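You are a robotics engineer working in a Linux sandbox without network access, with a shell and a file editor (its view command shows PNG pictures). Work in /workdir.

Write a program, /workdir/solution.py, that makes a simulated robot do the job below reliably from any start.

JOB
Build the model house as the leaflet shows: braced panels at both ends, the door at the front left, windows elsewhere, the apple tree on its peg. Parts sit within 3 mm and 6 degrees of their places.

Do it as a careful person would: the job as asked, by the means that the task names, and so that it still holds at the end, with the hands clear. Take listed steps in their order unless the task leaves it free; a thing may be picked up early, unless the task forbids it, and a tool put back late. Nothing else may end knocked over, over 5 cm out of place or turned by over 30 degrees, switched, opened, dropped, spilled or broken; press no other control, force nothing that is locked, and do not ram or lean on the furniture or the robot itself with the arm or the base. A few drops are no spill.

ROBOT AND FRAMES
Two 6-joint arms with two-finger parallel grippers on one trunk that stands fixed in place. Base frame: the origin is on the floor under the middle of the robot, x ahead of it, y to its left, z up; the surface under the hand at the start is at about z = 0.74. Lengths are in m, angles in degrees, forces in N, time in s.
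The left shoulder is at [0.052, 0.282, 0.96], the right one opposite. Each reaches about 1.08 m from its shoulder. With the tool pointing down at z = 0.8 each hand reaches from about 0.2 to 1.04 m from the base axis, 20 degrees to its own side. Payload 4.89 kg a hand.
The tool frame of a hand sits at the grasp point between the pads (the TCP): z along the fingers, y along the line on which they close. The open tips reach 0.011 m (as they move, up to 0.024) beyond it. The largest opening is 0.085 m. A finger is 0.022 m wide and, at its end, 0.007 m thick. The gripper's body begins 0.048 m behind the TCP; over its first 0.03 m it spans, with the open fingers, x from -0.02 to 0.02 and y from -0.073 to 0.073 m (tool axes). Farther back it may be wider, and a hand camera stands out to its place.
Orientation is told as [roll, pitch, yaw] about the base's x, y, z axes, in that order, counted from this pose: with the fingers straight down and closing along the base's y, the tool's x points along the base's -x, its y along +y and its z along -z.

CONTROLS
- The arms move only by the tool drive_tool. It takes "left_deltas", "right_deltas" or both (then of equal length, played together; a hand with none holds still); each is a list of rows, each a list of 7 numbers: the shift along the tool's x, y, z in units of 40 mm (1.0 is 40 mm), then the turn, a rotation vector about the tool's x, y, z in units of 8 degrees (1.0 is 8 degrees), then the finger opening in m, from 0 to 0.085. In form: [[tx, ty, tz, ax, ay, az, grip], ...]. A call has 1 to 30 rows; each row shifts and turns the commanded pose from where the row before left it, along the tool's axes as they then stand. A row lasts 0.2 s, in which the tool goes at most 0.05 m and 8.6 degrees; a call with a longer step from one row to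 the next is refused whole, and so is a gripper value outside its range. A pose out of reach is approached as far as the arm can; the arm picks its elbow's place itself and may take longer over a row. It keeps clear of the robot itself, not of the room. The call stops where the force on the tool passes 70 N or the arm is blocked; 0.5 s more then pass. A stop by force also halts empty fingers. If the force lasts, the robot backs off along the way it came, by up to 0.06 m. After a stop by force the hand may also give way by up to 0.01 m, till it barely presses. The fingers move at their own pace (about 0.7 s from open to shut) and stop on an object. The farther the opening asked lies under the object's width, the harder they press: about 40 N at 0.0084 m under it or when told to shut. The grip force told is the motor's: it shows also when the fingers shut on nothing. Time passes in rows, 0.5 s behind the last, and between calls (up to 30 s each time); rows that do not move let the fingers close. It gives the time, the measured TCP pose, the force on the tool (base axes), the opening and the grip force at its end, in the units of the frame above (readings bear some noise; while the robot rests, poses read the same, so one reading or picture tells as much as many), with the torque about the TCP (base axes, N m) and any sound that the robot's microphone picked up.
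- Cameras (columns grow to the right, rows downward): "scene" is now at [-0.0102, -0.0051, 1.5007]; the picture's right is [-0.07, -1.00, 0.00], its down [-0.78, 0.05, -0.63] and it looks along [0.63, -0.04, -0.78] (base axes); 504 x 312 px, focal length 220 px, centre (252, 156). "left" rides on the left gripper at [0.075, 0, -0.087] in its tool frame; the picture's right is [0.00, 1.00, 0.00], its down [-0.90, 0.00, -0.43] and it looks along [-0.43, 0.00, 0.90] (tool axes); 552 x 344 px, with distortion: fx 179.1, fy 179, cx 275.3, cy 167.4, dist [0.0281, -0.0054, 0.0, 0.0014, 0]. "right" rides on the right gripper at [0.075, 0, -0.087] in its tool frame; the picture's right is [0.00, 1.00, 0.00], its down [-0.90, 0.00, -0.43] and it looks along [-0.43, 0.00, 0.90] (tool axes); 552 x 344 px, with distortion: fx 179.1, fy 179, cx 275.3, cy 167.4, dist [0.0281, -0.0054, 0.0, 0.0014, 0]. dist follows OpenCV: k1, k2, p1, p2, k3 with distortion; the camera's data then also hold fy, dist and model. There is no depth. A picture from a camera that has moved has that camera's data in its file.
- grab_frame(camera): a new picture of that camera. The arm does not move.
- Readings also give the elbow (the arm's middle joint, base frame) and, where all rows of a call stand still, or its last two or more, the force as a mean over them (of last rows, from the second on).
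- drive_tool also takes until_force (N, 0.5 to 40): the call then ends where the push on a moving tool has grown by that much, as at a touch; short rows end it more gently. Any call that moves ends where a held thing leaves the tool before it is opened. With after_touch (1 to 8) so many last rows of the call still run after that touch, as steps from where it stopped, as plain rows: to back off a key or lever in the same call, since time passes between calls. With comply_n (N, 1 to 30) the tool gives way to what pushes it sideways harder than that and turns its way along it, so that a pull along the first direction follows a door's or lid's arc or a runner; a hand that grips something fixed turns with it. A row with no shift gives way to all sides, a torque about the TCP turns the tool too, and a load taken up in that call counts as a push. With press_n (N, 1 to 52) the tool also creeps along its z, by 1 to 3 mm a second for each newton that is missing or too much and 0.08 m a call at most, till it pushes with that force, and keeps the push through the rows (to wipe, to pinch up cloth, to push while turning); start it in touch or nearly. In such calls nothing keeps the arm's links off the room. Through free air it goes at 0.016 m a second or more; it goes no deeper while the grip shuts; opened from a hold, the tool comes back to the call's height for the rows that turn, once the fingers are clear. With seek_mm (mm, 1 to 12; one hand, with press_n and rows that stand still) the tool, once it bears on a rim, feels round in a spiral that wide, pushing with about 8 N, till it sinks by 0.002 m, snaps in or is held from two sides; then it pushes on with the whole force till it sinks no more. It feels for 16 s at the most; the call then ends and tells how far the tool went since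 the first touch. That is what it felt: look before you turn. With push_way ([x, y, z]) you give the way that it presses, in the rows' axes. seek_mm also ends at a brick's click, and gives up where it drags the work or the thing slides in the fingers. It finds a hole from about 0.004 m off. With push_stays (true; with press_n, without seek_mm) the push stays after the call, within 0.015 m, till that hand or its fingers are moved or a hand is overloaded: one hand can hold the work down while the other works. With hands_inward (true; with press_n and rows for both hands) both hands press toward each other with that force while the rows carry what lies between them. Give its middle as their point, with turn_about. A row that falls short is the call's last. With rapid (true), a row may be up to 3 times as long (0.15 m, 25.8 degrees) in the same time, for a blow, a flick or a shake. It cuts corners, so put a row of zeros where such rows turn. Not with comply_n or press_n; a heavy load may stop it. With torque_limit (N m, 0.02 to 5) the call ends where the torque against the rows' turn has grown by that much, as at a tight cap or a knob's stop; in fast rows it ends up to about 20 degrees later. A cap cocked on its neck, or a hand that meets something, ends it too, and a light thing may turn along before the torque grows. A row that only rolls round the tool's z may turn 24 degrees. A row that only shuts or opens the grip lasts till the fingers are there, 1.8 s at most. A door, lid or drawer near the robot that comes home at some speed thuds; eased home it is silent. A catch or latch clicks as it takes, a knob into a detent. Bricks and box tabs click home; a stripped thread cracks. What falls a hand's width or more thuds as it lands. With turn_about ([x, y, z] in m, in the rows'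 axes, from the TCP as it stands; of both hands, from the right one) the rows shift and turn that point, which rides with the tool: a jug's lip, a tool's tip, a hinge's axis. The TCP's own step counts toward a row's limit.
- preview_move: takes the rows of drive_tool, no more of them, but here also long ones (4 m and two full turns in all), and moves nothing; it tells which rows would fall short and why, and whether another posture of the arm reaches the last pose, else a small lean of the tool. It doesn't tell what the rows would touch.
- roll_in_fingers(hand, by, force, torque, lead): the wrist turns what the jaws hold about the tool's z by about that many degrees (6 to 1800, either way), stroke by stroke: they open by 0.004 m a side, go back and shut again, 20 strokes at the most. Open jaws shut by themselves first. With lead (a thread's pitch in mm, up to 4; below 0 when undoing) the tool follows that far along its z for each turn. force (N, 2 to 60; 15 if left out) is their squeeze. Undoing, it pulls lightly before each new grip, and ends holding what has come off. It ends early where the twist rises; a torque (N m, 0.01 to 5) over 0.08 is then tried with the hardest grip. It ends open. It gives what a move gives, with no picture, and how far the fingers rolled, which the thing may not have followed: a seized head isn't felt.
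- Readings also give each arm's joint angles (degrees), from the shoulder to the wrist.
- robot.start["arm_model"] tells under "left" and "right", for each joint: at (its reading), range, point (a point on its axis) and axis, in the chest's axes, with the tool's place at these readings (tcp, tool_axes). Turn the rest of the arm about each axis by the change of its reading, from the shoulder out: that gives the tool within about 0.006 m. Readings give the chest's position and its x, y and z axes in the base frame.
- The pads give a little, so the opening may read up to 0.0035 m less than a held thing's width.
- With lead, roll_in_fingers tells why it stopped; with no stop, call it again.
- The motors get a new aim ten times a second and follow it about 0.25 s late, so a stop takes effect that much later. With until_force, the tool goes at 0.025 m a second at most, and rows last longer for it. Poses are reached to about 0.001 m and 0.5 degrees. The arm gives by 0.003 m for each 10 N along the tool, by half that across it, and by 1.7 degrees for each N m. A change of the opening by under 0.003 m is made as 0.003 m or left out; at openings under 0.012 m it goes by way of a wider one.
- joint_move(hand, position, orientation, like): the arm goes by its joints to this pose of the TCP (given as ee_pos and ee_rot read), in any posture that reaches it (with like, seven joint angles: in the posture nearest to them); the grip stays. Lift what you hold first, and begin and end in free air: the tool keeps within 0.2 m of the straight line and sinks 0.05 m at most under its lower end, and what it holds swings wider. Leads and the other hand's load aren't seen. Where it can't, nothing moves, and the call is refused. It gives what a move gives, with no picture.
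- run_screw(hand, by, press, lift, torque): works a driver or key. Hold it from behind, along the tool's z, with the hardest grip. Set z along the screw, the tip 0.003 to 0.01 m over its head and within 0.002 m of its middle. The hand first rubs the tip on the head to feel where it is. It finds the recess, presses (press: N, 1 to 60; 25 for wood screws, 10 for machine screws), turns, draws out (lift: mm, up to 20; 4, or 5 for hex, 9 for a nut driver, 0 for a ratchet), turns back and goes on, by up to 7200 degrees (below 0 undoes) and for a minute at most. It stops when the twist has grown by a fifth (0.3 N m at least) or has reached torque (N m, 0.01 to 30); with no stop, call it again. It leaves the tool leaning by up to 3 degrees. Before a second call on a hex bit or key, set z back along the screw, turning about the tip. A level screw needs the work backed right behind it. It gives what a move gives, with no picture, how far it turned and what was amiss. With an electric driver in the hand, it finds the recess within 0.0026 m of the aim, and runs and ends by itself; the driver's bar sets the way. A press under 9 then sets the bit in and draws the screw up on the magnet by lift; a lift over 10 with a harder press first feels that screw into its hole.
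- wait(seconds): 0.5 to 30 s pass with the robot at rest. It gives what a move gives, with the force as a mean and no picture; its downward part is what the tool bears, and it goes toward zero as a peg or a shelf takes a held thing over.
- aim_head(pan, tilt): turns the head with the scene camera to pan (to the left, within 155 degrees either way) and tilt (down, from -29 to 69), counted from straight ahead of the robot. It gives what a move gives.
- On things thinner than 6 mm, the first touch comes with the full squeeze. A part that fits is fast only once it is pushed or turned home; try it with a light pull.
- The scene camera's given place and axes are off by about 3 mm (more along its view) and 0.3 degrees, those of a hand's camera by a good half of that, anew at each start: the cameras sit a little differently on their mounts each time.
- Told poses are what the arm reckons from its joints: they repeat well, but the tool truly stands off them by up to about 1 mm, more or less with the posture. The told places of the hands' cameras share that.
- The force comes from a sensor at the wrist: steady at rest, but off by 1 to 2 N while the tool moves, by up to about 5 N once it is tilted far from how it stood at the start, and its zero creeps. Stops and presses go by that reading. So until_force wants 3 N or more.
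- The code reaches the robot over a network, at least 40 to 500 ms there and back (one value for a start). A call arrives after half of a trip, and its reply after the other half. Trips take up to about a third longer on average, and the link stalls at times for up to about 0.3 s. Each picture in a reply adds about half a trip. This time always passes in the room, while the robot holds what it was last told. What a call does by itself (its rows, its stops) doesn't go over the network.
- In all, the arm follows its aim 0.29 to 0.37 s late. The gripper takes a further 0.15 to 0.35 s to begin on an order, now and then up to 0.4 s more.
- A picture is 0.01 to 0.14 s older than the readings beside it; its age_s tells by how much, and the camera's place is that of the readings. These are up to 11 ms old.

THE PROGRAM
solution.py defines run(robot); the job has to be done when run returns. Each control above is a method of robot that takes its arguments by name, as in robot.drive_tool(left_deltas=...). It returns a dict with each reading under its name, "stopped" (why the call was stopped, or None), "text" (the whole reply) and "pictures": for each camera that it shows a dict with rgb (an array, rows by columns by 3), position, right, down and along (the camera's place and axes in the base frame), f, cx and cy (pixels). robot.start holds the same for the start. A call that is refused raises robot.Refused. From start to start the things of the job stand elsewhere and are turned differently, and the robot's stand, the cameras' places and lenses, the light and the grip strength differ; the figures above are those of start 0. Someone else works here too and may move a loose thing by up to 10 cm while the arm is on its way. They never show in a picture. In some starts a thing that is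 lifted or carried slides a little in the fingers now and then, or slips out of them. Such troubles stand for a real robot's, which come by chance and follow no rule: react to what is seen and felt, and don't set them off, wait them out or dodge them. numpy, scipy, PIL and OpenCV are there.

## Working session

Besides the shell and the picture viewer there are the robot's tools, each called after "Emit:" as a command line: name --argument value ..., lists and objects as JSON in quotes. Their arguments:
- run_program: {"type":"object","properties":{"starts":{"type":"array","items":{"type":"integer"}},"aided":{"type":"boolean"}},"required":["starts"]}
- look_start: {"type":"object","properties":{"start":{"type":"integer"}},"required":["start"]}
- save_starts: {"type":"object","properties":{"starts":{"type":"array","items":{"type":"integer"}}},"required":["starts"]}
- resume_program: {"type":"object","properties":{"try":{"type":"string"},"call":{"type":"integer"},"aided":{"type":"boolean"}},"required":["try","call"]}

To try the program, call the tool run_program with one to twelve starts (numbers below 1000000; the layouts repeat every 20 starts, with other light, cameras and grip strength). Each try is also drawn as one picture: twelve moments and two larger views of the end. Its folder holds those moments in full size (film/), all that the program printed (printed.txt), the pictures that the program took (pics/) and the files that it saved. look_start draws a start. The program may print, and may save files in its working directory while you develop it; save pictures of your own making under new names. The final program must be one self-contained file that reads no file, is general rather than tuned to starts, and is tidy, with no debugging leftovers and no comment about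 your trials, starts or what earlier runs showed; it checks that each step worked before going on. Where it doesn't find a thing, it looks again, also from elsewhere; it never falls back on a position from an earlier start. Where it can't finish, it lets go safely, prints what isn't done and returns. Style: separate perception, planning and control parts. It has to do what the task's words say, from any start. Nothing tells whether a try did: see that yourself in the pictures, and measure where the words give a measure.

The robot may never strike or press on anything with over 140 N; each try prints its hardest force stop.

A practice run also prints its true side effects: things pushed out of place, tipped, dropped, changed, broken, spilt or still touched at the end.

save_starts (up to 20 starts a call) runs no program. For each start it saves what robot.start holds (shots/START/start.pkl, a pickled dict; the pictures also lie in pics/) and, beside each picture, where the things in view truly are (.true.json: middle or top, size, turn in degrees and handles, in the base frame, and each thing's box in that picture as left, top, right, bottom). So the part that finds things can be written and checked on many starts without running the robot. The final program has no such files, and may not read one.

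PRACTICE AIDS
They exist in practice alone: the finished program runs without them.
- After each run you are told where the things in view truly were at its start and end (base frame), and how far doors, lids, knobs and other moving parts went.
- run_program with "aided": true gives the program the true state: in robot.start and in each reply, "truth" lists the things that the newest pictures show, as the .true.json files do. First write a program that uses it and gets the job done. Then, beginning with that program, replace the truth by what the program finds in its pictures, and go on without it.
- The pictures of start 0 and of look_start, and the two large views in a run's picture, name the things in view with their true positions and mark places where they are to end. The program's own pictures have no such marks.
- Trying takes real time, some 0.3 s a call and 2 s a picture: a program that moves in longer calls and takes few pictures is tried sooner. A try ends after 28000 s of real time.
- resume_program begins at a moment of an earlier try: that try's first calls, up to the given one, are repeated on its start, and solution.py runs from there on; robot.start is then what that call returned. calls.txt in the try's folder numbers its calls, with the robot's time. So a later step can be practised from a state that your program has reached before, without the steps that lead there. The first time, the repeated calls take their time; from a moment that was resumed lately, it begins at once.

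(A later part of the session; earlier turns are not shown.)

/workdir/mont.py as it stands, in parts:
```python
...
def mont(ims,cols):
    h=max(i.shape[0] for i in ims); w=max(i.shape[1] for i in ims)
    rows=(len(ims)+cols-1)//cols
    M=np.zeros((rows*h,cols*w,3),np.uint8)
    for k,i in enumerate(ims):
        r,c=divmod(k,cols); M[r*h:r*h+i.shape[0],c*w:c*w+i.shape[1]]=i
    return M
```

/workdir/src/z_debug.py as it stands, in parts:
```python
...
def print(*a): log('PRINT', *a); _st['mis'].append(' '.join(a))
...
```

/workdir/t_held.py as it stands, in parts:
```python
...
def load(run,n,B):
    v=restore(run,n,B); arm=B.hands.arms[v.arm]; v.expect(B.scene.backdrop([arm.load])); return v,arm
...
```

Emit:
run_program --starts '[2000,2001,2002,2003,2004,2011,2016,2017,2018,2019]' --aided false

```text
start 2000: the program ran to its end; ended at 1076 s after 499 calls; force stops 0; side effects: none; picture: runs/022_start2000/film.png
truly, at the start (base frame, m): slate base middle [0.615, -0.002, 0.755], turned -90.0 degrees; grooved post middle [0.438, -0.284, 0.783], turned -142.0 degrees; grooved post middle [0.509, -0.141, 0.783], turned -90.0 degrees; grooved post middle [0.621, -0.459, 0.783], turned 83.0 degrees; grooved post middle [0.423, -0.181, 0.783], turned 45.0 degrees; grooved post middle [0.534, -0.187, 0.783], turned 46.0 degrees; grooved post middle [0.507, -0.472, 0.783], turned -151.0 degrees; braced panel middle [0.701, -0.296, 0.779], turned -98.0 degrees; braced panel middle [0.763, -0.215, 0.779], turned -98.0 degrees; window panel middle [0.75, -0.304, 0.779], turned -98.0 degrees; window panel middle [0.651, -0.289, 0.779], turned -98.0 degrees; window panel middle [0.714, -0.207, 0.779], turned -98.0 degrees; door panel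 middle [0.664, -0.2, 0.779], turned -98.0 degrees; loft floor middle [0.557, 0.272, 0.752], turned -86.0 degrees; gable middle [0.572, -0.388, 0.771], turned -105.0 degrees; gable middle [0.723, -0.423, 0.771], turned -106.0 degrees
truly, at the end (base frame, m): slate base middle [0.615, -0.002, 0.755], turned -90.0 degrees; grooved post middle [0.577, 0.091, 0.801], turned -90.0 degrees; grooved post middle [0.577, 0.015, 0.801], turned 90.0 degrees; grooved post middle [0.653, -0.061, 0.801], turned 90.0 degrees; grooved post middle [0.577, -0.061, 0.801], turned -90.0 degrees; braced panel middle [0.615, -0.061, 0.803], turned 0.0 degrees; window panel middle [0.577, -0.022, 0.803], turned -90.0 degrees; door panel middle [0.577, 0.054, 0.803], turned -90.0 degrees; loft floor middle [0.615, 0.014, 0.849], turned -90.0 degrees; gable middle [0.615, -0.062, 0.874], turned -90.0 degrees; thatched roof middle [0.615, 0.015, 0.889], turned 90.0 degrees; chimney middle [0.615, 0.093, 0.948], turned -1.0 degrees; chimney middle [0.615, -0.063, 0.948], turned 90.0 degrees; iris strip middle [0.615, 0.015, 0.94], turned -90.0 degrees; apple tree middle [0.562, -0.113, 0.794], turned 40.0 degrees
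The house is built.

start 2001: the program ran to its end; ended at 1202 s after 512 calls; force stops 0; side effects: none; picture: runs/022_start2001/film.png
truly, at the start (base frame, m): slate base middle [0.615, -0.152, 0.755], turned -90.0 degrees; grooved post middle [0.915, -0.453, 0.783], turned 1.0 degrees; grooved post middle [0.752, -0.147, 0.783], turned -24.0 degrees; grooved post middle [0.561, -0.543, 0.783], turned 160.0 degrees; grooved post middle [0.621, -0.634, 0.783], turned -31.0 degrees; grooved post middle [0.801, -0.59, 0.783], turned -138.0 degrees; grooved post middle [0.836, -0.465, 0.783], turned 32.0 degrees; braced panel middle [0.715, -0.45, 0.779], turned -90.0 degrees; braced panel middle [0.765, -0.36, 0.779], turned -90.0 degrees; window panel middle [0.765, -0.45, 0.779], turned -90.0 degrees; window panel middle [0.665, -0.45, 0.779], turned -90.0 degrees; window panel middle [0.715, -0.36, 0.779], turned -90.0 degrees; door panel middle [0.665, -0.36, 0.779], turned -90.0 degrees; loft floor middle [0.499, 0.096, 0.752], turned -159.0 degrees; gable middle [0.56, -0.45, 0.771], turned -106.0 degrees; gable middle [0.706, -0.573, 0.771], turned -87.0 degrees
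truly, at the end (base frame, m): slate base middle [0.615, -0.152, 0.755], turned -90.0 degrees; grooved post middle [0.577, -0.058, 0.801], turned 0.0 degrees; grooved post middle [0.653, -0.211, 0.801], turned -180.0 degrees; grooved post middle [0.577, -0.211, 0.801], turned 0.0 degrees; grooved post middle [0.577, -0.135, 0.801], turned -90.0 degrees; braced panel middle [0.614, -0.21, 0.803], turned 0.0 degrees; window panel middle [0.577, -0.174, 0.803], turned -90.0 degrees; door panel middle [0.576, -0.098, 0.803], turned -90.0 degrees; loft floor middle [0.616, -0.135, 0.849], turned -90.0 degrees; gable middle [0.616, -0.211, 0.874], turned -90.0 degrees; thatched roof middle [0.616, -0.135, 0.889], turned -90.0 degrees; chimney middle [0.616, -0.057, 0.948], turned -180.0 degrees; chimney middle [0.616, -0.213, 0.948], turned 0.0 degrees; iris strip middle [0.616, -0.134, 0.94], turned 90.0 degrees; apple tree middle [0.563, -0.263, 0.794], turned 1.0 degrees
Looking again: the fingers did not close on the chimney as planned.
The house is built.

start 2002: the program ran to its end; ended at 1243 s after 532 calls; force stops 0; side effects: none; picture: runs/022_start2002/film.png
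truly, at the start (base frame, m): slate base middle [0.407, 0.046, 0.755], turned 168.0 degrees; grooved post middle [0.484, -0.269, 0.783], turned -17.0 degrees; grooved post middle [0.508, -0.227, 0.783], turned -7.0 degrees; grooved post middle [0.64, -0.023, 0.783], turned 53.0 degrees; grooved post middle [0.437, -0.157, 0.783], turned -171.0 degrees; grooved post middle [0.748, -0.385, 0.783], turned 42.0 degrees; grooved post middle [0.656, -0.484, 0.783], turned -65.0 degrees; braced panel middle [0.679, -0.298, 0.779], turned -92.0 degrees; braced panel middle [0.731, -0.209, 0.779], turned -92.0 degrees; window panel middle [0.729, -0.299, 0.779], turned -92.0 degrees; window panel middle [0.629, -0.296, 0.779], turned -92.0 degrees; window panel middle [0.682, -0.208, 0.779], turned -92.0 degrees; door panel middle [0.632, -0.206, 0.779], turned -92.0 degrees; loft floor middle [0.425, 0.323, 0.752], turned -138.0 degrees; gable middle [0.499, -0.32, 0.771], turned -73.0 degrees; gable middle [0.554, -0.428, 0.771], turned -54.0 degrees
truly, at the end (base frame, m): slate base middle [0.407, 0.046, 0.755], turned 168.0 degrees; grooved post middle [0.343, 0.021, 0.801], turned -12.0 degrees; grooved post middle [0.417, 0.005, 0.801], turned 79.0 degrees; grooved post middle [0.491, -0.01, 0.801], turned 168.0 degrees; grooved post middle [0.358, 0.095, 0.801], turned -11.0 degrees; braced panel middle [0.351, 0.057, 0.803], turned -102.0 degrees; window panel middle [0.38, 0.013, 0.803], turned -12.0 degrees; window panel middle [0.453, -0.002, 0.803], turned -11.0 degrees; loft floor middle [0.425, 0.042, 0.849], turned 168.0 degrees; thatched roof middle [0.425, 0.042, 0.889], turned 168.0 degrees; chimney middle [0.501, 0.025, 0.948], turned -102.0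 degrees; chimney middle [0.348, 0.058, 0.948], turned 169.0 degrees; iris strip middle [0.424, 0.041, 0.94], turned -12.0 degrees; apple tree middle [0.31, 0.119, 0.794], turned 35.0 degrees
Looking again: the loft floor is not where it should be.
The house is built.

start 2003: the program ran to its end; ended at 1071 s after 499 calls; force stops 0; side effects: none; picture: runs/022_start2003/film.png
truly, at the start (base frame, m): slate base middle [0.47, -0.115, 0.755], turned 173.0 degrees; grooved post middle [0.694, -0.589, 0.783], turned 151.0 degrees; grooved post middle [0.841, -0.61, 0.783], turned 53.0 degrees; grooved post middle [0.654, -0.639, 0.783], turned -122.0 degrees; grooved post middle [0.477, -0.373, 0.783], turned 72.0 degrees; grooved post middle [0.658, -0.536, 0.783], turned -30.0 degrees; grooved post middle [0.393, -0.562, 0.783], turned -119.0 degrees; braced panel middle [0.704, -0.422, 0.779], turned -95.0 degrees; braced panel middle [0.762, -0.337, 0.779], turned -95.0 degrees; window panel middle [0.753, -0.427, 0.779], turned -95.0 degrees; window panel middle [0.654, -0.418, 0.779], turned -95.0 degrees; window panel middle [0.712, -0.333, 0.779], turned -95.0 degrees; door panel middle [0.662, -0.328, 0.779], turned -95.0 degrees; loft floor middle [0.46, 0.208, 0.752], turned 93.0 degrees; gable middle [0.512, -0.537, 0.771], turned -104.0 degrees; gable middle [0.821, -0.523, 0.771], turned -113.0 degrees
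truly, at the end (base frame, m): slate base middle [0.47, -0.115, 0.755], turned 173.0 degrees; grooved post middle [0.417, -0.069, 0.801], turned 83.0 degrees; grooved post middle [0.558, -0.164, 0.801], turned 82.0 degrees; grooved post middle [0.407, -0.145, 0.801], turned -8.0 degrees; grooved post middle [0.482, -0.155, 0.801], turned -97.0 degrees; braced panel middle [0.412, -0.107, 0.803], turned -98.0 degrees; window panel middle [0.444, -0.15, 0.803], turned -7.0 degrees; window panel middle [0.519, -0.159, 0.803], turned -7.0 degrees; loft floor middle [0.488, -0.117, 0.849], turned -8.0 degrees; thatched roof middle [0.488, -0.117, 0.889], turned 173.0 degrees; chimney middle [0.411, -0.107, 0.948], turned 173.0 degrees; chimney middle [0.565, -0.127, 0.948], turned -7.0 degrees; iris strip middle [0.487, -0.117, 0.94], turned 173.0 degrees; apple tree middle [0.367, -0.049, 0.794], turned -67.0 degrees
The house is built.

start 2004: the program ran to its end; ended at 967 s after 460 calls; force stops 0; side effects: none; picture: runs/022_start2004/film.png
truly, at the start (base frame, m): slate base middle [0.589, -0.008, 0.755], turned -84.0 degrees; grooved post middle [0.436, -0.417, 0.783], turned 19.0 degrees; grooved post middle [0.459, -0.361, 0.783], turned 162.0 degrees; grooved post middle [0.643, -0.417, 0.783], turned -123.0 degrees; grooved post middle [0.785, -0.284, 0.783], turned 147.0 degrees; grooved post middle [0.441, -0.115, 0.783], turned -139.0 degrees; grooved post middle [0.451, -0.468, 0.783], turned 22.0 degrees; braced panel middle [0.669, -0.314, 0.779], turned -90.0 degrees; braced panel middle [0.719, -0.224, 0.779], turned -90.0 degrees; window panel middle [0.719, -0.314, 0.779], turned -90.0 degrees; window panel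 middle [0.619, -0.313, 0.779], turned -90.0 degrees; window panel middle [0.669, -0.224, 0.779], turned -90.0 degrees; door panel middle [0.619, -0.223, 0.779], turned -90.0 degrees; loft floor middle [0.525, 0.258, 0.752], turned -14.0 degrees; gable middle [0.487, -0.285, 0.771], turned -64.0 degrees; gable middle [0.644, -0.491, 0.771], turned -75.0 degrees
truly, at the end (base frame, m): slate base middle [0.589, -0.008, 0.755], turned -84.0 degrees; grooved post middle [0.549, 0.005, 0.801], turned 96.0 degrees; grooved post middle [0.633, -0.063, 0.801], turned -174.0 degrees; grooved post middle [0.541, 0.081, 0.801], turned -84.0 degrees; grooved post middle [0.557, -0.071, 0.801], turned 96.0 degrees; braced panel middle [0.595, -0.066, 0.803], turned 7.0 degrees; window panel middle [0.553, -0.034, 0.803], turned -84.0 degrees; door panel middle [0.545, 0.044, 0.803], turned -84.0 degrees; loft floor middle [0.587, 0.008, 0.849], turned -84.0 degrees; gable middle [0.595, -0.067, 0.874], turned -84.0 degrees; thatched roof middle [0.587, 0.008, 0.889], turned -84.0 degrees; chimney middle [0.596, -0.07, 0.948], turned -174.0 degrees; chimney middle [0.579, 0.085, 0.948], turned -174.0 degrees; iris strip middle [0.587, 0.008, 0.94], turned -84.0 degrees; apple tree middle [0.548, -0.124, 0.794], turned -135.0 degrees
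The house is built.

start 2011: the program ran to its end; ended at 3033 s after 1200 calls; force stops 0; side effects: none; picture: runs/022_start2011/film.png
truly, at the start (base frame, m): slate base middle [0.523, -0.064, 0.755], turned 8.0 degrees; grooved post middle [0.552, -0.587, 0.783], turned 89.0 degrees; grooved post middle [0.527, -0.34, 0.783], turned -113.0 degrees; grooved post middle [0.83, -0.377, 0.783], turned 44.0 degrees; grooved post middle [0.768, -0.417, 0.783], turned -96.0 degrees; grooved post middle [0.516, -0.197, 0.783], turned 2.0 degrees; grooved post middle [0.581, -0.285, 0.783], turned -120.0 degrees; braced panel middle [0.686, -0.315, 0.779], turned -92.0 degrees; braced panel middle [0.738, -0.226, 0.779], turned -92.0 degrees; window panel middle [0.736, -0.316, 0.779], turned -92.0 degrees; window panel middle [0.636, -0.313, 0.779], turned -92.0 degrees; window panel middle [0.688, -0.225, 0.779], turned -92.0 degrees; door panel middle [0.639, -0.223, 0.779], turned -92.0 degrees; loft floor middle [0.559, 0.201, 0.752], turned 69.0 degrees; gable middle [0.486, -0.396, 0.771], turned -109.0 degrees; gable middle [0.579, -0.523, 0.771], turned -72.0 degrees
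truly, at the end (base frame, m): slate base middle [0.523, -0.064, 0.755], turned 8.0 degrees; grooved post middle [0.586, -0.094, 0.801], turned -171.0 degrees; grooved post middle [0.511, -0.104, 0.801], turned 98.0 degrees; grooved post middle [0.435, -0.114, 0.801], turned -82.0 degrees; grooved post middle [0.425, -0.038, 0.801], turned 8.0 degrees; braced panel middle [0.431, -0.076, 0.803], turned -82.0 degrees; window panel middle [0.548, -0.099, 0.803], turned 8.0 degrees; door panel middle [0.473, -0.108, 0.803], turned 7.0 degrees; loft floor middle [0.506, -0.066, 0.849], turned 7.0 degrees; gable middle [0.431, -0.076, 0.874], turned 7.0 degrees; thatched roof middle [0.505, -0.066, 0.889], turned -173.0 degrees; chimney middle [0.428, -0.077, 0.948], turned 97.0 degrees; chimney middle [0.582, -0.057, 0.948], turned -83.0 degrees; iris strip middle [0.505, -0.066, 0.94], turned -173.0 degrees; apple tree middle [0.639, -0.1, 0.794], turned -77.0 degrees
Looking again: the braced panel slipped out of the fingers.
Looking again: the braced panel slipped out of the fingers.
Looking again: the gable slipped out of the fingers.
Looking again: the chimney slipped out of the fingers.
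Looking again: the left hand did not get where it was sent.
Looking again: the chimney slipped out of the fingers.
Looking again: the chimney had to be drawn into the open.
Looking again: the chimney had to be drawn into the open.
Looking again: the chimney had to be drawn into the open.
Looking again: the chimney had to be drawn into the open.
Looking again: the chimney had to be drawn into the open.
Looking again: the chimney had to be drawn into the open.
The house is built.

start 2016: the program ran to its end; ended at 1132 s after 454 calls; force stops 0; side effects: none; picture: runs/022_start2016/film.png
truly, at the start (base frame, m): slate base middle [0.555, -0.084, 0.755], turned -4.0 degrees; grooved post middle [0.56, -0.288, 0.783], turned -62.0 degrees; grooved post middle [0.535, -0.44, 0.783], turned -125.0 degrees; grooved post middle [0.511, -0.221, 0.783], turned 166.0 degrees; grooved post middle [0.375, -0.353, 0.783], turned -138.0 degrees; grooved post middle [0.846, -0.368, 0.783], turned -30.0 degrees; grooved post middle [0.724, -0.266, 0.783], turned -56.0 degrees; braced panel middle [0.662, -0.436, 0.779], turned -94.0 degrees; braced panel middle [0.719, -0.35, 0.779], turned -94.0 degrees; window panel middle [0.712, -0.44, 0.779], turned -94.0 degrees; window panel middle [0.612, -0.433, 0.779], turned -94.0 degrees; window panel middle [0.669, -0.347, 0.779], turned -94.0 degrees; door panel middle [0.619, -0.343, 0.779], turned -94.0 degrees; loft floor middle [0.55, 0.134, 0.752], turned 1.0 degrees; gable middle [0.577, -0.574, 0.771], turned -108.0 degrees; gable middle [0.846, -0.576, 0.771], turned -83.0 degrees
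truly, at the end (base frame, m): slate base middle [0.555, -0.084, 0.755], turned -4.0 degrees; grooved post middle [0.534, -0.12, 0.801], turned -94.0 degrees; grooved post middle [0.464, -0.039, 0.801], turned 176.0 degrees; grooved post middle [0.458, -0.115, 0.801], turned -94.0 degrees; grooved post middle [0.61, -0.126, 0.801], turned -4.0 degrees; braced panel middle [0.461, -0.078, 0.803], turned -94.0 degrees; window panel middle [0.573, -0.123, 0.803], turned -4.0 degrees; door panel middle [0.497, -0.117, 0.803], turned -4.0 degrees; loft floor middle [0.538, -0.083, 0.849], turned -4.0 degrees; thatched roof middle [0.537, -0.083, 0.889], turned 176.0 degrees; chimney middle [0.46, -0.077, 0.948], turned 176.0 degrees; chimney middle [0.615, -0.088, 0.948], turned 86.0 degrees; iris strip middle [0.537, -0.082, 0.94], turned -4.0 degrees; apple tree middle [0.661, -0.143, 0.794], turned -77.0 degrees
The house is built.

start 2017: the program ran to its end; ended at 1155 s after 512 calls; force stops 0; side effects: none; picture: runs/022_start2017/film.png
truly, at the start (base frame, m): slate base middle [0.571, -0.009, 0.755], turned -92.0 degrees; grooved post middle [0.442, -0.298, 0.783], turned 54.0 degrees; grooved post middle [0.541, -0.494, 0.783], turned 163.0 degrees; grooved post middle [0.331, -0.27, 0.783], turned 97.0 degrees; grooved post middle [0.747, 0.008, 0.783], turned -86.0 degrees; grooved post middle [0.745, -0.156, 0.783], turned 40.0 degrees; grooved post middle [0.502, -0.312, 0.783], turned -156.0 degrees; braced panel middle [0.677, -0.33, 0.779], turned -85.0 degrees; braced panel middle [0.718, -0.235, 0.779], turned -85.0 degrees; window panel middle [0.727, -0.325, 0.779], turned -85.0 degrees; window panel middle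 [0.627, -0.334, 0.779], turned -85.0 degrees; window panel middle [0.669, -0.24, 0.779], turned -85.0 degrees; door panel middle [0.619, -0.245, 0.779], turned -85.0 degrees; loft floor middle [0.342, 0.195, 0.752], turned 2.0 degrees; gable middle [0.544, -0.425, 0.771], turned -69.0 degrees; gable middle [0.754, -0.413, 0.771], turned -85.0 degrees
truly, at the end (base frame, m): slate base middle [0.571, -0.009, 0.755], turned -92.0 degrees; grooved post middle [0.536, 0.085, 0.801], turned 87.0 degrees; grooved post middle [0.531, -0.067, 0.801], turned 179.0 degrees; grooved post middle [0.533, 0.009, 0.801], turned 88.0 degrees; grooved post middle [0.607, -0.069, 0.801], turned -92.0 degrees; braced panel middle [0.569, -0.068, 0.803], turned -2.0 degrees; window panel middle [0.532, -0.028, 0.803], turned -92.0 degrees; door panel middle [0.534, 0.047, 0.803], turned -92.0 degrees; loft floor middle [0.571, 0.007, 0.849], turned -92.0 degrees; gable middle [0.569, -0.069, 0.874], turned -92.0 degrees; thatched roof middle [0.571, 0.007, 0.889], turned -92.0 degrees; chimney middle [0.569, -0.071, 0.948], turned -2.0 degrees; chimney middle [0.574, 0.085, 0.948], turned -2.0 degrees; iris strip middle [0.572, 0.007, 0.94], turned -92.0 degrees; apple tree middle [0.516, -0.119, 0.794], turned -85.0 degrees
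The house is built.

start 2018: the program ran to its end; ended at 1331 s after 544 calls; force stops 0; side effects: none; picture: runs/022_start2018/film.png
truly, at the start (base frame, m): slate base middle [0.565, 0.048, 0.755], turned -90.0 degrees; grooved post middle [0.533, -0.168, 0.783], turned 173.0 degrees; grooved post middle [0.442, -0.206, 0.783], turned 74.0 degrees; grooved post middle [0.644, -0.396, 0.783], turned 113.0 degrees; grooved post middle [0.782, -0.045, 0.783], turned 121.0 degrees; grooved post middle [0.443, 0.139, 0.783], turned -167.0 degrees; grooved post middle [0.738, -0.333, 0.783], turned 138.0 degrees; braced panel middle [0.692, -0.241, 0.779], turned -91.0 degrees; braced panel middle [0.743, -0.152, 0.779], turned -91.0 degrees; window panel middle [0.742, -0.242, 0.779], turned -91.0 degrees; window panel middle [0.642, -0.24, 0.779], turned -91.0 degrees; window panel middle [0.693, -0.151, 0.779], turned -91.0 degrees; door panel middle [0.643, -0.15, 0.779], turned -91.0 degrees; loft floor middle [0.561, 0.306, 0.752], turned -84.0 degrees; gable middle [0.539, -0.377, 0.771], turned -64.0 degrees; gable middle [0.742, -0.392, 0.771], turned -77.0 degrees
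truly, at the end (base frame, m): slate base middle [0.565, 0.048, 0.755], turned -90.0 degrees; grooved post middle [0.527, 0.141, 0.801], turned 90.0 degrees; grooved post middle [0.527, -0.011, 0.801], turned 180.0 degrees; grooved post middle [0.603, -0.011, 0.801], turned 90.0 degrees; grooved post middle [0.527, 0.065, 0.801], turned -180.0 degrees; braced panel middle [0.565, -0.011, 0.803], turned 0.0 degrees; window panel middle [0.527, 0.026, 0.803], turned -90.0 degrees; door panel middle [0.527, 0.103, 0.803], turned -90.0 degrees; loft floor middle [0.565, 0.065, 0.849], turned -89.0 degrees; gable middle [0.567, -0.011, 0.874], turned -89.0 degrees; thatched roof middle [0.565, 0.066, 0.889], turned -89.0 degrees; chimney middle [0.564, 0.144, 0.948], turned 1.0 degrees; chimney middle [0.566, -0.012, 0.948], turned 91.0 degrees; iris strip middle [0.565, 0.065, 0.94], turned 91.0 degrees; apple tree middle [0.513, -0.063, 0.794], turned -65.0 degrees
The house is built.

start 2019: the program ran to its end; ended at 1155 s after 498 calls; force stops 0; side effects: none; picture: runs/022_start2019/film.png
truly, at the start (base frame, m): slate base middle [0.514, -0.034, 0.755], turned 161.0 degrees; grooved post middle [0.845, -0.03, 0.783], turned 21.0 degrees; grooved post middle [0.518, -0.221, 0.783], turned 6.0 degrees; grooved post middle [0.44, -0.247, 0.783], turned -149.0 degrees; grooved post middle [0.786, -0.454, 0.783], turned 130.0 degrees; grooved post middle [0.824, -0.178, 0.783], turned 69.0 degrees; grooved post middle [0.435, -0.351, 0.783], turned 111.0 degrees; braced panel middle [0.765, -0.35, 0.779], turned -90.0 degrees; braced panel middle [0.815, -0.26, 0.779], turned -90.0 degrees; window panel middle [0.815, -0.35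, 0.779], turned -90.0 degrees; window panel middle [0.715, -0.35, 0.779], turned -90.0 degrees; window panel middle [0.765, -0.26, 0.779], turned -90.0 degrees; door panel middle [0.715, -0.26, 0.779], turned -90.0 degrees; loft floor middle [0.515, 0.236, 0.752], turned 29.0 degrees; gable middle [0.656, -0.427, 0.771], turned -81.0 degrees; gable middle [0.752, -0.536, 0.771], turned -66.0 degrees
truly, at the end (base frame, m): slate base middle [0.514, -0.034, 0.755], turned 161.0 degrees; grooved post middle [0.446, -0.051, 0.801], turned -19.0 degrees; grooved post middle [0.59, -0.1, 0.801], turned -19.0 degrees; grooved post middle [0.518, -0.075, 0.801], turned -108.0 degrees; grooved post middle [0.471, 0.021, 0.801], turned 161.0 degrees; braced panel middle [0.458, -0.016, 0.803], turned -109.0 degrees; window panel middle [0.482, -0.063, 0.803], turned -18.0 degrees; window panel middle [0.554, -0.087, 0.803], turned -19.0 degrees; loft floor middle [0.53, -0.04, 0.849], turned -19.0 degrees; gable middle [0.458, -0.015, 0.874], turned -19.0 degrees; thatched roof middle [0.53, -0.04, 0.889], turned 161.0 degrees; chimney middle [0.604, -0.065, 0.948], turned -19.0 degrees; chimney middle [0.456, -0.015, 0.948], turned -19.0 degrees; iris strip middle [0.53, -0.039, 0.94], turned 161.0 degrees; apple tree middle [0.426, 0.05, 0.794], turned 10.0 degrees
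The house is built.
```

```bash
cd /workdir && md5sum solution.py v/final2.py && ls runs/022_start2011 && cat > /tmp/end22.txt <<'E'
2000: slate base middle [0.615, -0.002, 0.755], turned -90.0 degrees; grooved post middle [0.577, 0.091, 0.801], turned -90.0 degrees; grooved post middle [0.577, 0.015, 0.801], turned 90.0 degrees; grooved post middle [0.653, -0.061, 0.801], turned 90.0 degrees; grooved post middle [0.577, -0.061, 0.801], turned -90.0 degrees; braced panel middle [0.615, -0.061, 0.803], turned 0.0 degrees; window panel middle [0.577, -0.022, 0.803], turned -90.0 degrees; door panel middle [0.577, 0.054, 0.803], turned -90.0 degrees; loft floor middle [0.615, 0.014, 0.849], turned -90.0 degrees; gable middle [0.615, -0.062, 0.874], turned -90.0 degrees; thatched roof middle [0.615, 0.015, 0.889], turned 90.0 degrees; chimney middle [0.615, 0.093, 0.948], turned -1.0 degrees; chimney middle [0.615, -0.063, 0.948], turned 90.0 degrees; iris strip middle [0.615, 0.015, 0.94], turned -90.0 degrees; apple tree middle [0.562, -0.113, 0.794], turned 40.0 degrees
2001: slate base middle [0.615, -0.152, 0.755], turned -90.0 degrees; grooved post middle [0.577, -0.058, 0.801], turned 0.0 degrees; grooved post middle [0.653, -0.211, 0.801], turned -180.0 degrees; grooved post middle [0.577, -0.211, 0.801], turned 0.0 degrees; grooved post middle [0.577, -0.135, 0.801], turned -90.0 degrees; braced panel middle [0.614, -0.21, 0.803], turned 0.0 degrees; window panel middle [0.577, -0.174, 0.803], turned -90.0 degrees; door panel middle [0.576, -0.098, 0.803], turned -90.0 degrees; loft floor middle [0.616, -0.135, 0.849], turned -90.0 degrees; gable middle [0.616, -0.211, 0.874], turned -90.0 degrees; thatched roof middle [0.616, -0.135, 0.889], turned -90.0 degrees;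 chimney middle [0.616, -0.057, 0.948], turned -180.0 degrees; chimney middle [0.616, -0.213, 0.948], turned 0.0 degrees; iris strip middle [0.616, -0.134, 0.94], turned 90.0 degrees; apple tree middle [0.563, -0.263, 0.794], turned 1.0 degrees
2002: slate base middle [0.407, 0.046, 0.755], turned 168.0 degrees; grooved post middle [0.343, 0.021, 0.801], turned -12.0 degrees; grooved post middle [0.417, 0.005, 0.801], turned 79.0 degrees; grooved post middle [0.491, -0.01, 0.801], turned 168.0 degrees; grooved post middle [0.358, 0.095, 0.801], turned -11.0 degrees; braced panel middle [0.351, 0.057, 0.803], turned -102.0 degrees; window panel middle [0.38, 0.013, 0.803], turned -12.0 degrees; window panel middle [0.453, -0.002, 0.803], turned -11.0 degrees; loft floor middle [0.425, 0.042, 0.849], turned 168.0 degrees; thatched roof middle [0.425, 0.042, 0.889], turned 168.0 degrees; chimney middle [0.501, 0.025, 0.948], turned -102.0 degrees; chimney middle [0.348, 0.058, 0.948], turned 169.0 degrees; iris strip middle [0.424, 0.041, 0.94], turned -12.0 degrees; apple tree middle [0.31, 0.119, 0.794], turned 35.0 degrees
2003: slate base middle [0.47, -0.115, 0.755], turned 173.0 degrees; grooved post middle [0.417, -0.069, 0.801], turned 83.0 degrees; grooved post middle [0.558, -0.164, 0.801], turned 82.0 degrees; grooved post middle [0.407, -0.145, 0.801], turned -8.0 degrees; grooved post middle [0.482, -0.155, 0.801], turned -97.0 degrees; braced panel middle [0.412, -0.107, 0.803], turned -98.0 degrees; window panel middle [0.444, -0.15, 0.803], turned -7.0 degrees; window panel middle [0.519, -0.159, 0.803], turned -7.0 degrees; loft floor middle [0.488, -0.117, 0.849], turned -8.0 degrees; thatched roof middle [0.488, -0.117, 0.889], turned 173.0 degrees; chimney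 middle [0.411, -0.107, 0.948], turned 173.0 degrees; chimney middle [0.565, -0.127, 0.948], turned -7.0 degrees; iris strip middle [0.487, -0.117, 0.94], turned 173.0 degrees; apple tree middle [0.367, -0.049, 0.794], turned -67.0 degrees
2004: slate base middle [0.589, -0.008, 0.755], turned -84.0 degrees; grooved post middle [0.549, 0.005, 0.801], turned 96.0 degrees; grooved post middle [0.633, -0.063, 0.801], turned -174.0 degrees; grooved post middle [0.541, 0.081, 0.801], turned -84.0 degrees; grooved post middle [0.557, -0.071, 0.801], turned 96.0 degrees; braced panel middle [0.595, -0.066, 0.803], turned 7.0 degrees; window panel middle [0.553, -0.034, 0.803], turned -84.0 degrees; door panel middle [0.545, 0.044, 0.803], turned -84.0 degrees; loft floor middle [0.587, 0.008, 0.849], turned -84.0 degrees; gable middle [0.595, -0.067, 0.874], turned -84.0 degrees; thatched roof middle [0.587, 0.008, 0.889], turned -84.0 degrees; chimney middle [0.596, -0.07, 0.948], turned -174.0 degrees; chimney middle [0.579, 0.085, 0.948], turned -174.0 degrees; iris strip middle [0.587, 0.008, 0.94], turned -84.0 degrees; apple tree middle [0.548, -0.124, 0.794], turned -135.0 degrees
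2011: slate base middle [0.523, -0.064, 0.755], turned 8.0 degrees; grooved post middle [0.586, -0.094, 0.801], turned -171.0 degrees; grooved post middle [0.511, -0.104, 0.801], turned 98.0 degrees; grooved post middle [0.435, -0.114, 0.801], turned -82.0 degrees; grooved post middle [0.425, -0.038, 0.801], turned 8.0 degrees; braced panel middle [0.431, -0.076, 0.803], turned -82.0 degrees; window panel middle [0.548, -0.099, 0.803], turned 8.0 degrees; door panel middle [0.473, -0.108, 0.803], turned 7.0 degrees; loft floor middle [0.506, -0.066, 0.849], turned 7.0 degrees; gable middle [0.431, -0.076, 0.874], turned 7.0 degrees; thatched roof middle [0.505, -0.066, 0.889], turned -173.0 degrees; chimney middle [0.428, -0.077, 0.948], turned 97.0 degrees; chimney middle [0.582, -0.057, 0.948], turned -83.0 degrees; iris strip middle [0.505, -0.066, 0.94], turned -173.0 degrees; apple tree middle [0.639, -0.1, 0.794], turned -77.0 degrees
2016: slate base middle [0.555, -0.084, 0.755], turned -4.0 degrees; grooved post middle [0.534, -0.12, 0.801], turned -94.0 degrees; grooved post middle [0.464, -0.039, 0.801], turned 176.0 degrees; grooved post middle [0.458, -0.115, 0.801], turned -94.0 degrees; grooved post middle [0.61, -0.126, 0.801], turned -4.0 degrees; braced panel middle [0.461, -0.078, 0.803], turned -94.0 degrees; window panel middle [0.573, -0.123, 0.803], turned -4.0 degrees; door panel middle [0.497, -0.117, 0.803], turned -4.0 degrees; loft floor middle [0.538, -0.083, 0.849], turned -4.0 degrees; thatched roof middle [0.537, -0.083, 0.889], turned 176.0 degrees; chimney middle [0.46, -0.077, 0.948], turned 176.0 degrees; chimney middle [0.615, -0.088, 0.948], turned 86.0 degrees; iris strip middle [0.537, -0.082, 0.94], turned -4.0 degrees; apple tree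 middle [0.661, -0.143, 0.794], turned -77.0 degrees
2017: slate base middle [0.571, -0.009, 0.755], turned -92.0 degrees; grooved post middle [0.536, 0.085, 0.801], turned 87.0 degrees; grooved post middle [0.531, -0.067, 0.801], turned 179.0 degrees; grooved post middle [0.533, 0.009, 0.801], turned 88.0 degrees; grooved post middle [0.607, -0.069, 0.801], turned -92.0 degrees; braced panel middle [0.569, -0.068, 0.803], turned -2.0 degrees; window panel middle [0.532, -0.028, 0.803], turned -92.0 degrees; door panel middle [0.534, 0.047, 0.803], turned -92.0 degrees; loft floor middle [0.571, 0.007, 0.849], turned -92.0 degrees; gable middle [0.569, -0.069, 0.874], turned -92.0 degrees; thatched roof middle [0.571, 0.007, 0.889], turned -92.0 degrees; chimney middle [0.569, -0.071, 0.948], turned -2.0 degrees; chimney middle [0.574, 0.085, 0.948], turned -2.0 degrees; iris strip middle [0.572, 0.007, 0.94], turned -92.0 degrees; apple tree middle [0.516, -0.119, 0.794], turned -85.0 degrees
2018: slate base middle [0.565, 0.048, 0.755], turned -90.0 degrees; grooved post middle [0.527, 0.141, 0.801], turned 90.0 degrees; grooved post middle [0.527, -0.011, 0.801], turned 180.0 degrees; grooved post middle [0.603, -0.011, 0.801], turned 90.0 degrees; grooved post middle [0.527, 0.065, 0.801], turned -180.0 degrees; braced panel middle [0.565, -0.011, 0.803], turned 0.0 degrees; window panel middle [0.527, 0.026, 0.803], turned -90.0 degrees; door panel middle [0.527, 0.103, 0.803], turned -90.0 degrees; loft floor middle [0.565, 0.065, 0.849], turned -89.0 degrees; gable middle [0.567, -0.011, 0.874], turned -89.0 degrees; thatched roof middle [0.565, 0.066, 0.889], turned -89.0 degrees; chimney middle [0.564, 0.144, 0.948], turned 1.0 degrees; chimney middle [0.566, -0.012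, 0.948], turned 91.0 degrees; iris strip middle [0.565, 0.065, 0.94], turned 91.0 degrees; apple tree middle [0.513, -0.063, 0.794], turned -65.0 degrees
2019: slate base middle [0.514, -0.034, 0.755], turned 161.0 degrees; grooved post middle [0.446, -0.051, 0.801], turned -19.0 degrees; grooved post middle [0.59, -0.1, 0.801], turned -19.0 degrees; grooved post middle [0.518, -0.075, 0.801], turned -108.0 degrees; grooved post middle [0.471, 0.021, 0.801], turned 161.0 degrees; braced panel middle [0.458, -0.016, 0.803], turned -109.0 degrees; window panel middle [0.482, -0.063, 0.803], turned -18.0 degrees; window panel middle [0.554, -0.087, 0.803], turned -19.0 degrees; loft floor middle [0.53, -0.04, 0.849], turned -19.0 degrees; gable middle [0.458, -0.015, 0.874], turned -19.0 degrees; thatched roof middle [0.53, -0.04, 0.889], turned 161.0 degrees; chimney middle [0.604, -0.065, 0.948], turned -19.0 degrees; chimney middle [0.456, -0.015, 0.948], turned -19.0 degrees; iris strip middle [0.53, -0.039, 0.94], turned 161.0 degrees; apple tree middle [0.426, 0.05, 0.794], turned 10.0 degrees
E
python chk.py < /tmp/end22.txt; cat mont.py; for d in runs/022_*; do echo $d $(ls $d/pics | wc -l) $(ls $d/pics/*.png | tail -4 | xargs -n1 basename | tr '\n' ' '); done; cat runs/022_start2011/printed.txt
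```

```text
c242d7cbbe26ae3fe2b27693c1fc10de  solution.py
c242d7cbbe26ae3fe2b27693c1fc10de  v/final2.py
calls.txt
film
film.png
pics
printed.txt
solution.py
2000 14 parts; worst 1.5 mm (gable), worst turn 1 deg
2001 14 parts; worst 1.7 mm (door panel), worst turn 0 deg
2002 13 parts; worst 1.6 mm (braced panel), worst turn 1 deg
2003 13 parts; worst 1.4 mm (window panel), worst turn 1 deg
2004 14 parts; worst 2.0 mm (chimney), worst turn 1 deg
2011 14 parts; worst 1.3 mm (chimney), worst turn 1 deg
2016 13 parts; worst 1.1 mm (grooved post), worst turn 0 deg
2017 14 parts; worst 1.6 mm (iris strip), worst turn 1 deg
2018 14 parts; worst 1.7 mm (gable), worst turn 1 deg
2019 14 parts; worst 1.0 mm (braced panel), worst turn 1 deg
import cv2,numpy as np,sys
def mont(ims,cols):
    h=max(i.shape[0] for i in ims); w=max(i.shape[1] for i in ims)
    rows=(len(ims)+cols-1)//cols
    M=np.zeros((rows*h,cols*w,3),np.uint8)
    for k,i in enumerate(ims):
        r,c=divmod(k,cols); M[r*h:r*h+i.shape[0],c*w:c*w+i.shape[1]]=i
    return M
runs/022_start2000 306 541_right.png 543_right.png 545_right.png 547_right.png
runs/022_start2001 326 554_right.png 556_right.png 559_right.png 561_right.png
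runs/022_start2002 330 575_left.png 577_left.png 579_left.png 581_left.png
runs/022_start2003 306 542_right.png 544_right.png 546_right.png 548_right.png
runs/022_start2004 292 500_right.png 502_right.png 504_right.png 506_right.png
runs/022_start2011 726 984_right.png 986_right.png 991_right.png 995_right.png
runs/022_start2016 290 497_right.png 499_right.png 501_right.png 503_right.png
runs/022_start2017 326 555_right.png 557_right.png 559_right.png 561_right.png
runs/022_start2018 334 588_left.png 590_left.png 592_left.png 594_left.png
runs/022_start2019 306 541_right.png 543_right.png 545_right.png 547_right.png
Looking again: the braced panel slipped out of the fingers.
Looking again: the braced panel slipped out of the fingers.
Looking again: the gable slipped out of the fingers.
Looking again: the chimney slipped out of the fingers.
Looking again: the left hand did not get where it was sent.
Looking again: the chimney slipped out of the fingers.
Looking again: the chimney had to be drawn into the open.
Looking again: the chimney had to be drawn into the open.
Looking again: the chimney had to be drawn into the open.
Looking again: the chimney had to be drawn into the open.
Looking again: the chimney had to be drawn into the open.
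Looking again: the chimney had to be drawn into the open.
The house is built.
```

View /workdir/runs/022_start2011/film.png

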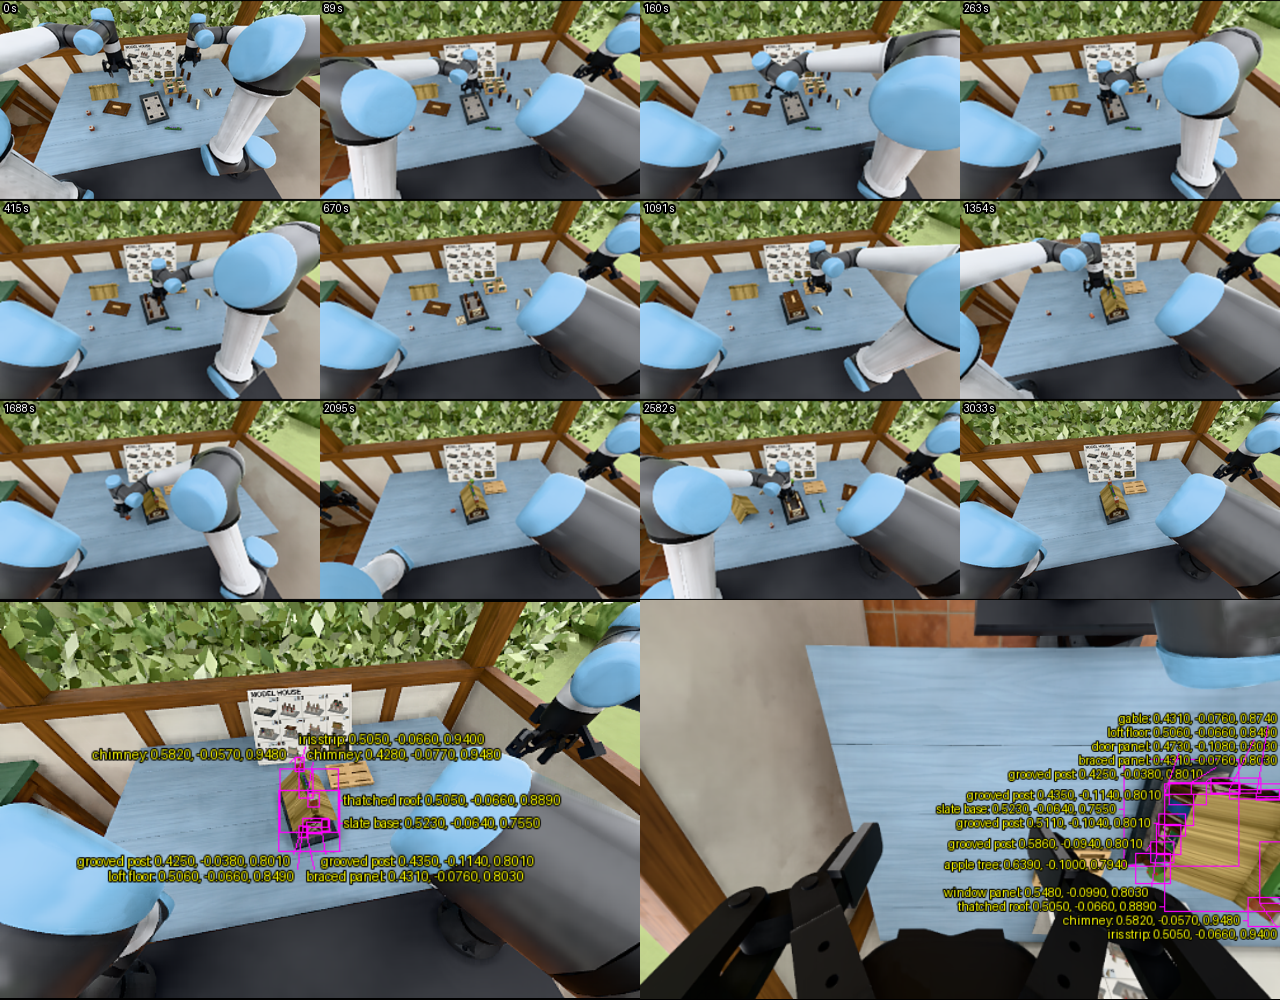

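```bash
cd /workdir && python - <<'E'
import glob,cv2,re
from mont import mont
ims=[]
for d in sorted(glob.glob('runs/022_*')):
    fs=sorted(glob.glob(d+'/pics/*.png'),key=lambda f:int(f.split('/')[-1].split('_')[0]))[-4:]
    for f in fs:
        im=cv2.imread(f)[20:280,120:432]; im=cv2.resize(im,None,fx=0.78,fy=0.78,interpolation=cv2.INTER_AREA)
        cv2.putText(im,d[-4:],(3,14),0,0.5,(0,0,255),2); ims.append(im)
cv2.imwrite('/tmp/end22.png',mont(ims,8))
E
head -5 runs/022_start2011/calls.txt | cut -c1-250; grep -n "press_n" runs/022_start2011/calls.txt | cut -c1-220 | tail -20; grep -n -i "wait" runs/022_start2011/calls.txt | cut -c1-200
```

```text
1 5.5 s drive_tool
2 8.3 s drive_tool
3 8.6 s grab_frame
4 12.3 s drive_tool
5 12.6 s grab_frame
227:227 522.7 s wait
270:270 660.1 s wait
433:433 1053.9 s wait
542:542 1345.3 s wait
589:589 1480.0 s wait
```

View /tmp/end22.png

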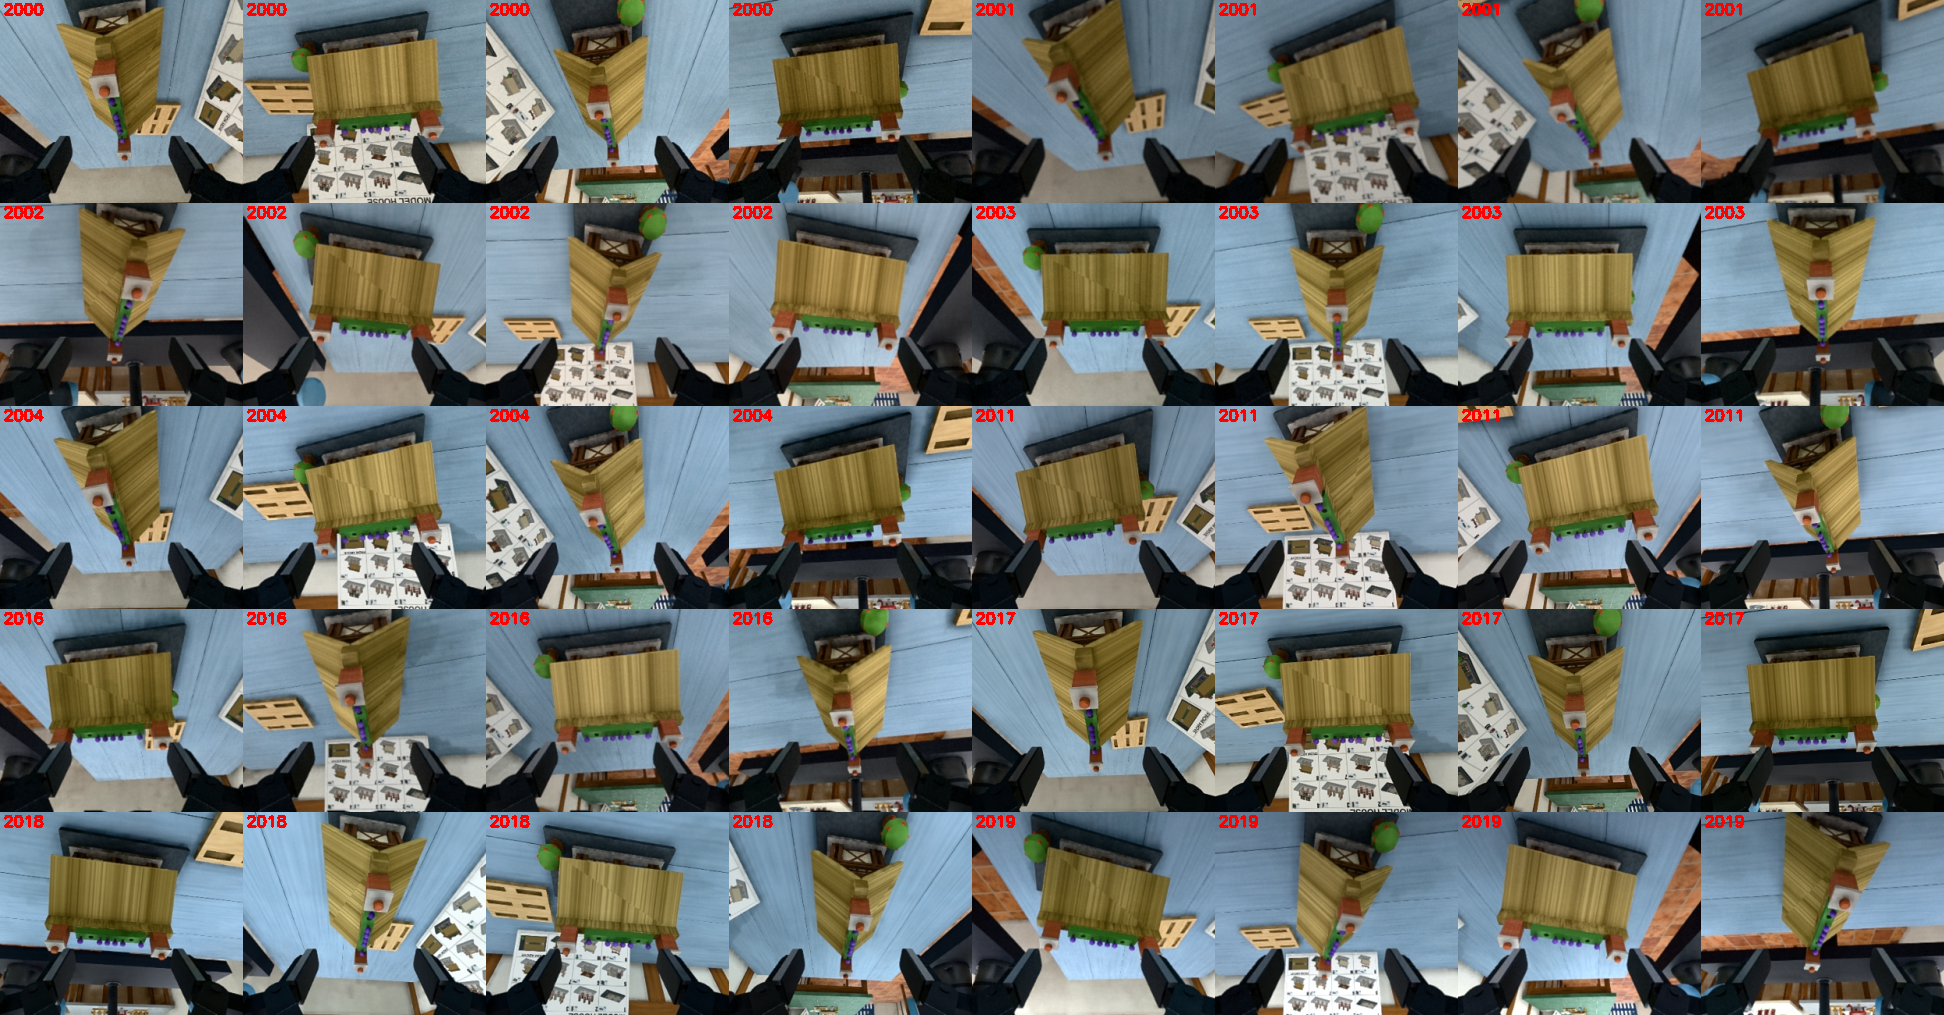

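```bash
cd /workdir && sed -n '535,620p' runs/022_start2011/calls.txt | tr '\n' ';' | cut -c1-3000; echo; python - <<'E'
import glob,cv2,json
from mont import mont
d='runs/022_start2011'
fs=sorted(glob.glob(d+'/pics/*.png'),key=lambda f:int(f.split('/')[-1].split('_')[0]))
print(len(fs)); print([f.split('/')[-1][:-4] for f in fs if 580<int(f.split('/')[-1].split('_')[0])<1000])
print(json.load(open(fs[150][:-4]+'.json')))
E
```

```text
535 1329.2 s grab_frame;536 1333.5 s drive_tool;537 1333.8 s grab_frame;538 1335.3 s drive_tool;539 1337.8 s drive_tool;540 1339.5 s drive_tool;541 1343.0 s drive_tool;542 1345.3 s wait;543 1346.6 s drive_tool;544 1354.3 s drive_tool;545 1355.8 s drive_tool;546 1356.0 s grab_frame;547 1360.8 s drive_tool;548 1361.0 s grab_frame;549 1366.2 s drive_tool;550 1366.5 s grab_frame;551 1371.2 s drive_tool;552 1371.5 s grab_frame;553 1385.7 s drive_tool;554 1389.2 s drive_tool;555 1389.5 s grab_frame;556 1394.2 s drive_tool;557 1394.5 s grab_frame;558 1399.4 s drive_tool;559 1399.7 s grab_frame;560 1404.5 s drive_tool;561 1404.8 s grab_frame;562 1416.2 s drive_tool;563 1416.5 s grab_frame;564 1424.0 s drive_tool;565 1424.2 s grab_frame;566 1428.6 s drive_tool;567 1428.8 s grab_frame;568 1430.4 s drive_tool;569 1432.9 s drive_tool;570 1434.4 s drive_tool;571 1439.1 s drive_tool;572 1439.4 s grab_frame;573 1441.7 s drive_tool;574 1443.8 s drive_tool;575 1445.3 s drive_tool;576 1446.6 s drive_tool;577 1446.9 s grab_frame;578 1453.7 s drive_tool;579 1454.0 s grab_frame;580 1458.5 s drive_tool;581 1458.7 s grab_frame;582 1460.3 s drive_tool;583 1462.3 s drive_tool;584 1464.0 s drive_tool;585 1468.5 s drive_tool;586 1469.6 s drive_tool;587 1473.7 s drive_tool;588 1477.7 s drive_tool;589 1480.0 s wait;590 1481.5 s drive_tool;591 1486.0 s drive_tool;592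 1486.2 s grab_frame;593 1490.8 s drive_tool;594 1491.1 s grab_frame;595 1496.2 s drive_tool;596 1496.5 s grab_frame;597 1501.2 s drive_tool;598 1501.5 s grab_frame;599 1515.6 s drive_tool;600 1518.9 s drive_tool;601 1519.2 s grab_frame;602 1523.9 s drive_tool;603 1524.2 s grab_frame;604 1529.2 s drive_tool;605 1529.4 s grab_frame;606 1534.2 s drive_tool;607 1534.5 s grab_frame;608 1549.1 s drive_tool;609 1552.4 s drive_tool;610 1552.7 s grab_frame;611 1557.2 s drive_tool;612 1557.5 s grab_frame;613 1562.6 s drive_tool;614 1562.9 s grab_frame;615 1567.6 s drive_tool;616 1567.9 s grab_frame;617 1580.4 s drive_tool;618 1580.7 s grab_frame;619 1585.0 s drive_tool;620 1585.3 s grab_frame;

363
['581_right', '585_left', '587_left', '589_left', '599_left', '601_left', '603_left', '605_left', '608_left', '610_left', '612_left', '614_left', '616_left', '618_left', '621_left', '626_left', '631_left', '633_left', '635_left', '646_left', '648_left', '650_left', '652_left', '656_left', '658_left', '660_left', '662_left', '665_left', '667_left', '669_left', '671_left', '673_left', '675_left', '680_left', '685_left', '687_left', '689_left', '694_left', '698_left', '700_left', '702_left', '707_left', '711_left', '713_left', '715_left', '720_left', '724_left', '735_left', '737_left', '739_left', '741_left', '744_left', '746_left', '748_left', '750_left', '762_left', '764_left', '766_left', '768_left', '780_left', '782_left', '784_left', '787_left', '799_left', '801_left', '803_left', '805_left', '808_left', '810_left', '812_left', '814_left', '826_left', '828_left', '830_left', '832_left', '843_left', '845_left', '847_left', '849_left', '855_right', '857_right', '863_right', '867_right', '869_right', '871_right', '876_right', '880_right', '883_right', '885_right', '890_right', '894_right',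 '897_right', '899_right', '905_right', '909_right', '911_right', '913_right', '918_right', '922_right', '925_right', '927_right', '933_right', '937_right', '939_right', '941_right', '946_right', '950_right', '954_left', '957_left', '962_left', '966_left', '968_left', '970_left', '975_left', '979_left', '984_right', '986_right', '991_right', '995_right']
{'position': [0.5063, -0.5505, 0.9298], 'right': [-0.3159, 0.9488, -0.0013], 'down': [0.8561, 0.2856, 0.4308], 'along': [0.4091, 0.1349, -0.9024], 'f': 179.1, 'cx': 275.3, 'cy': 167.4, 'fy': 179.0, 'dist': [0.0281, -0.0054, 0.0, 0.0014, 0], 'model': 'radial', 'age_s': 0.022}
```

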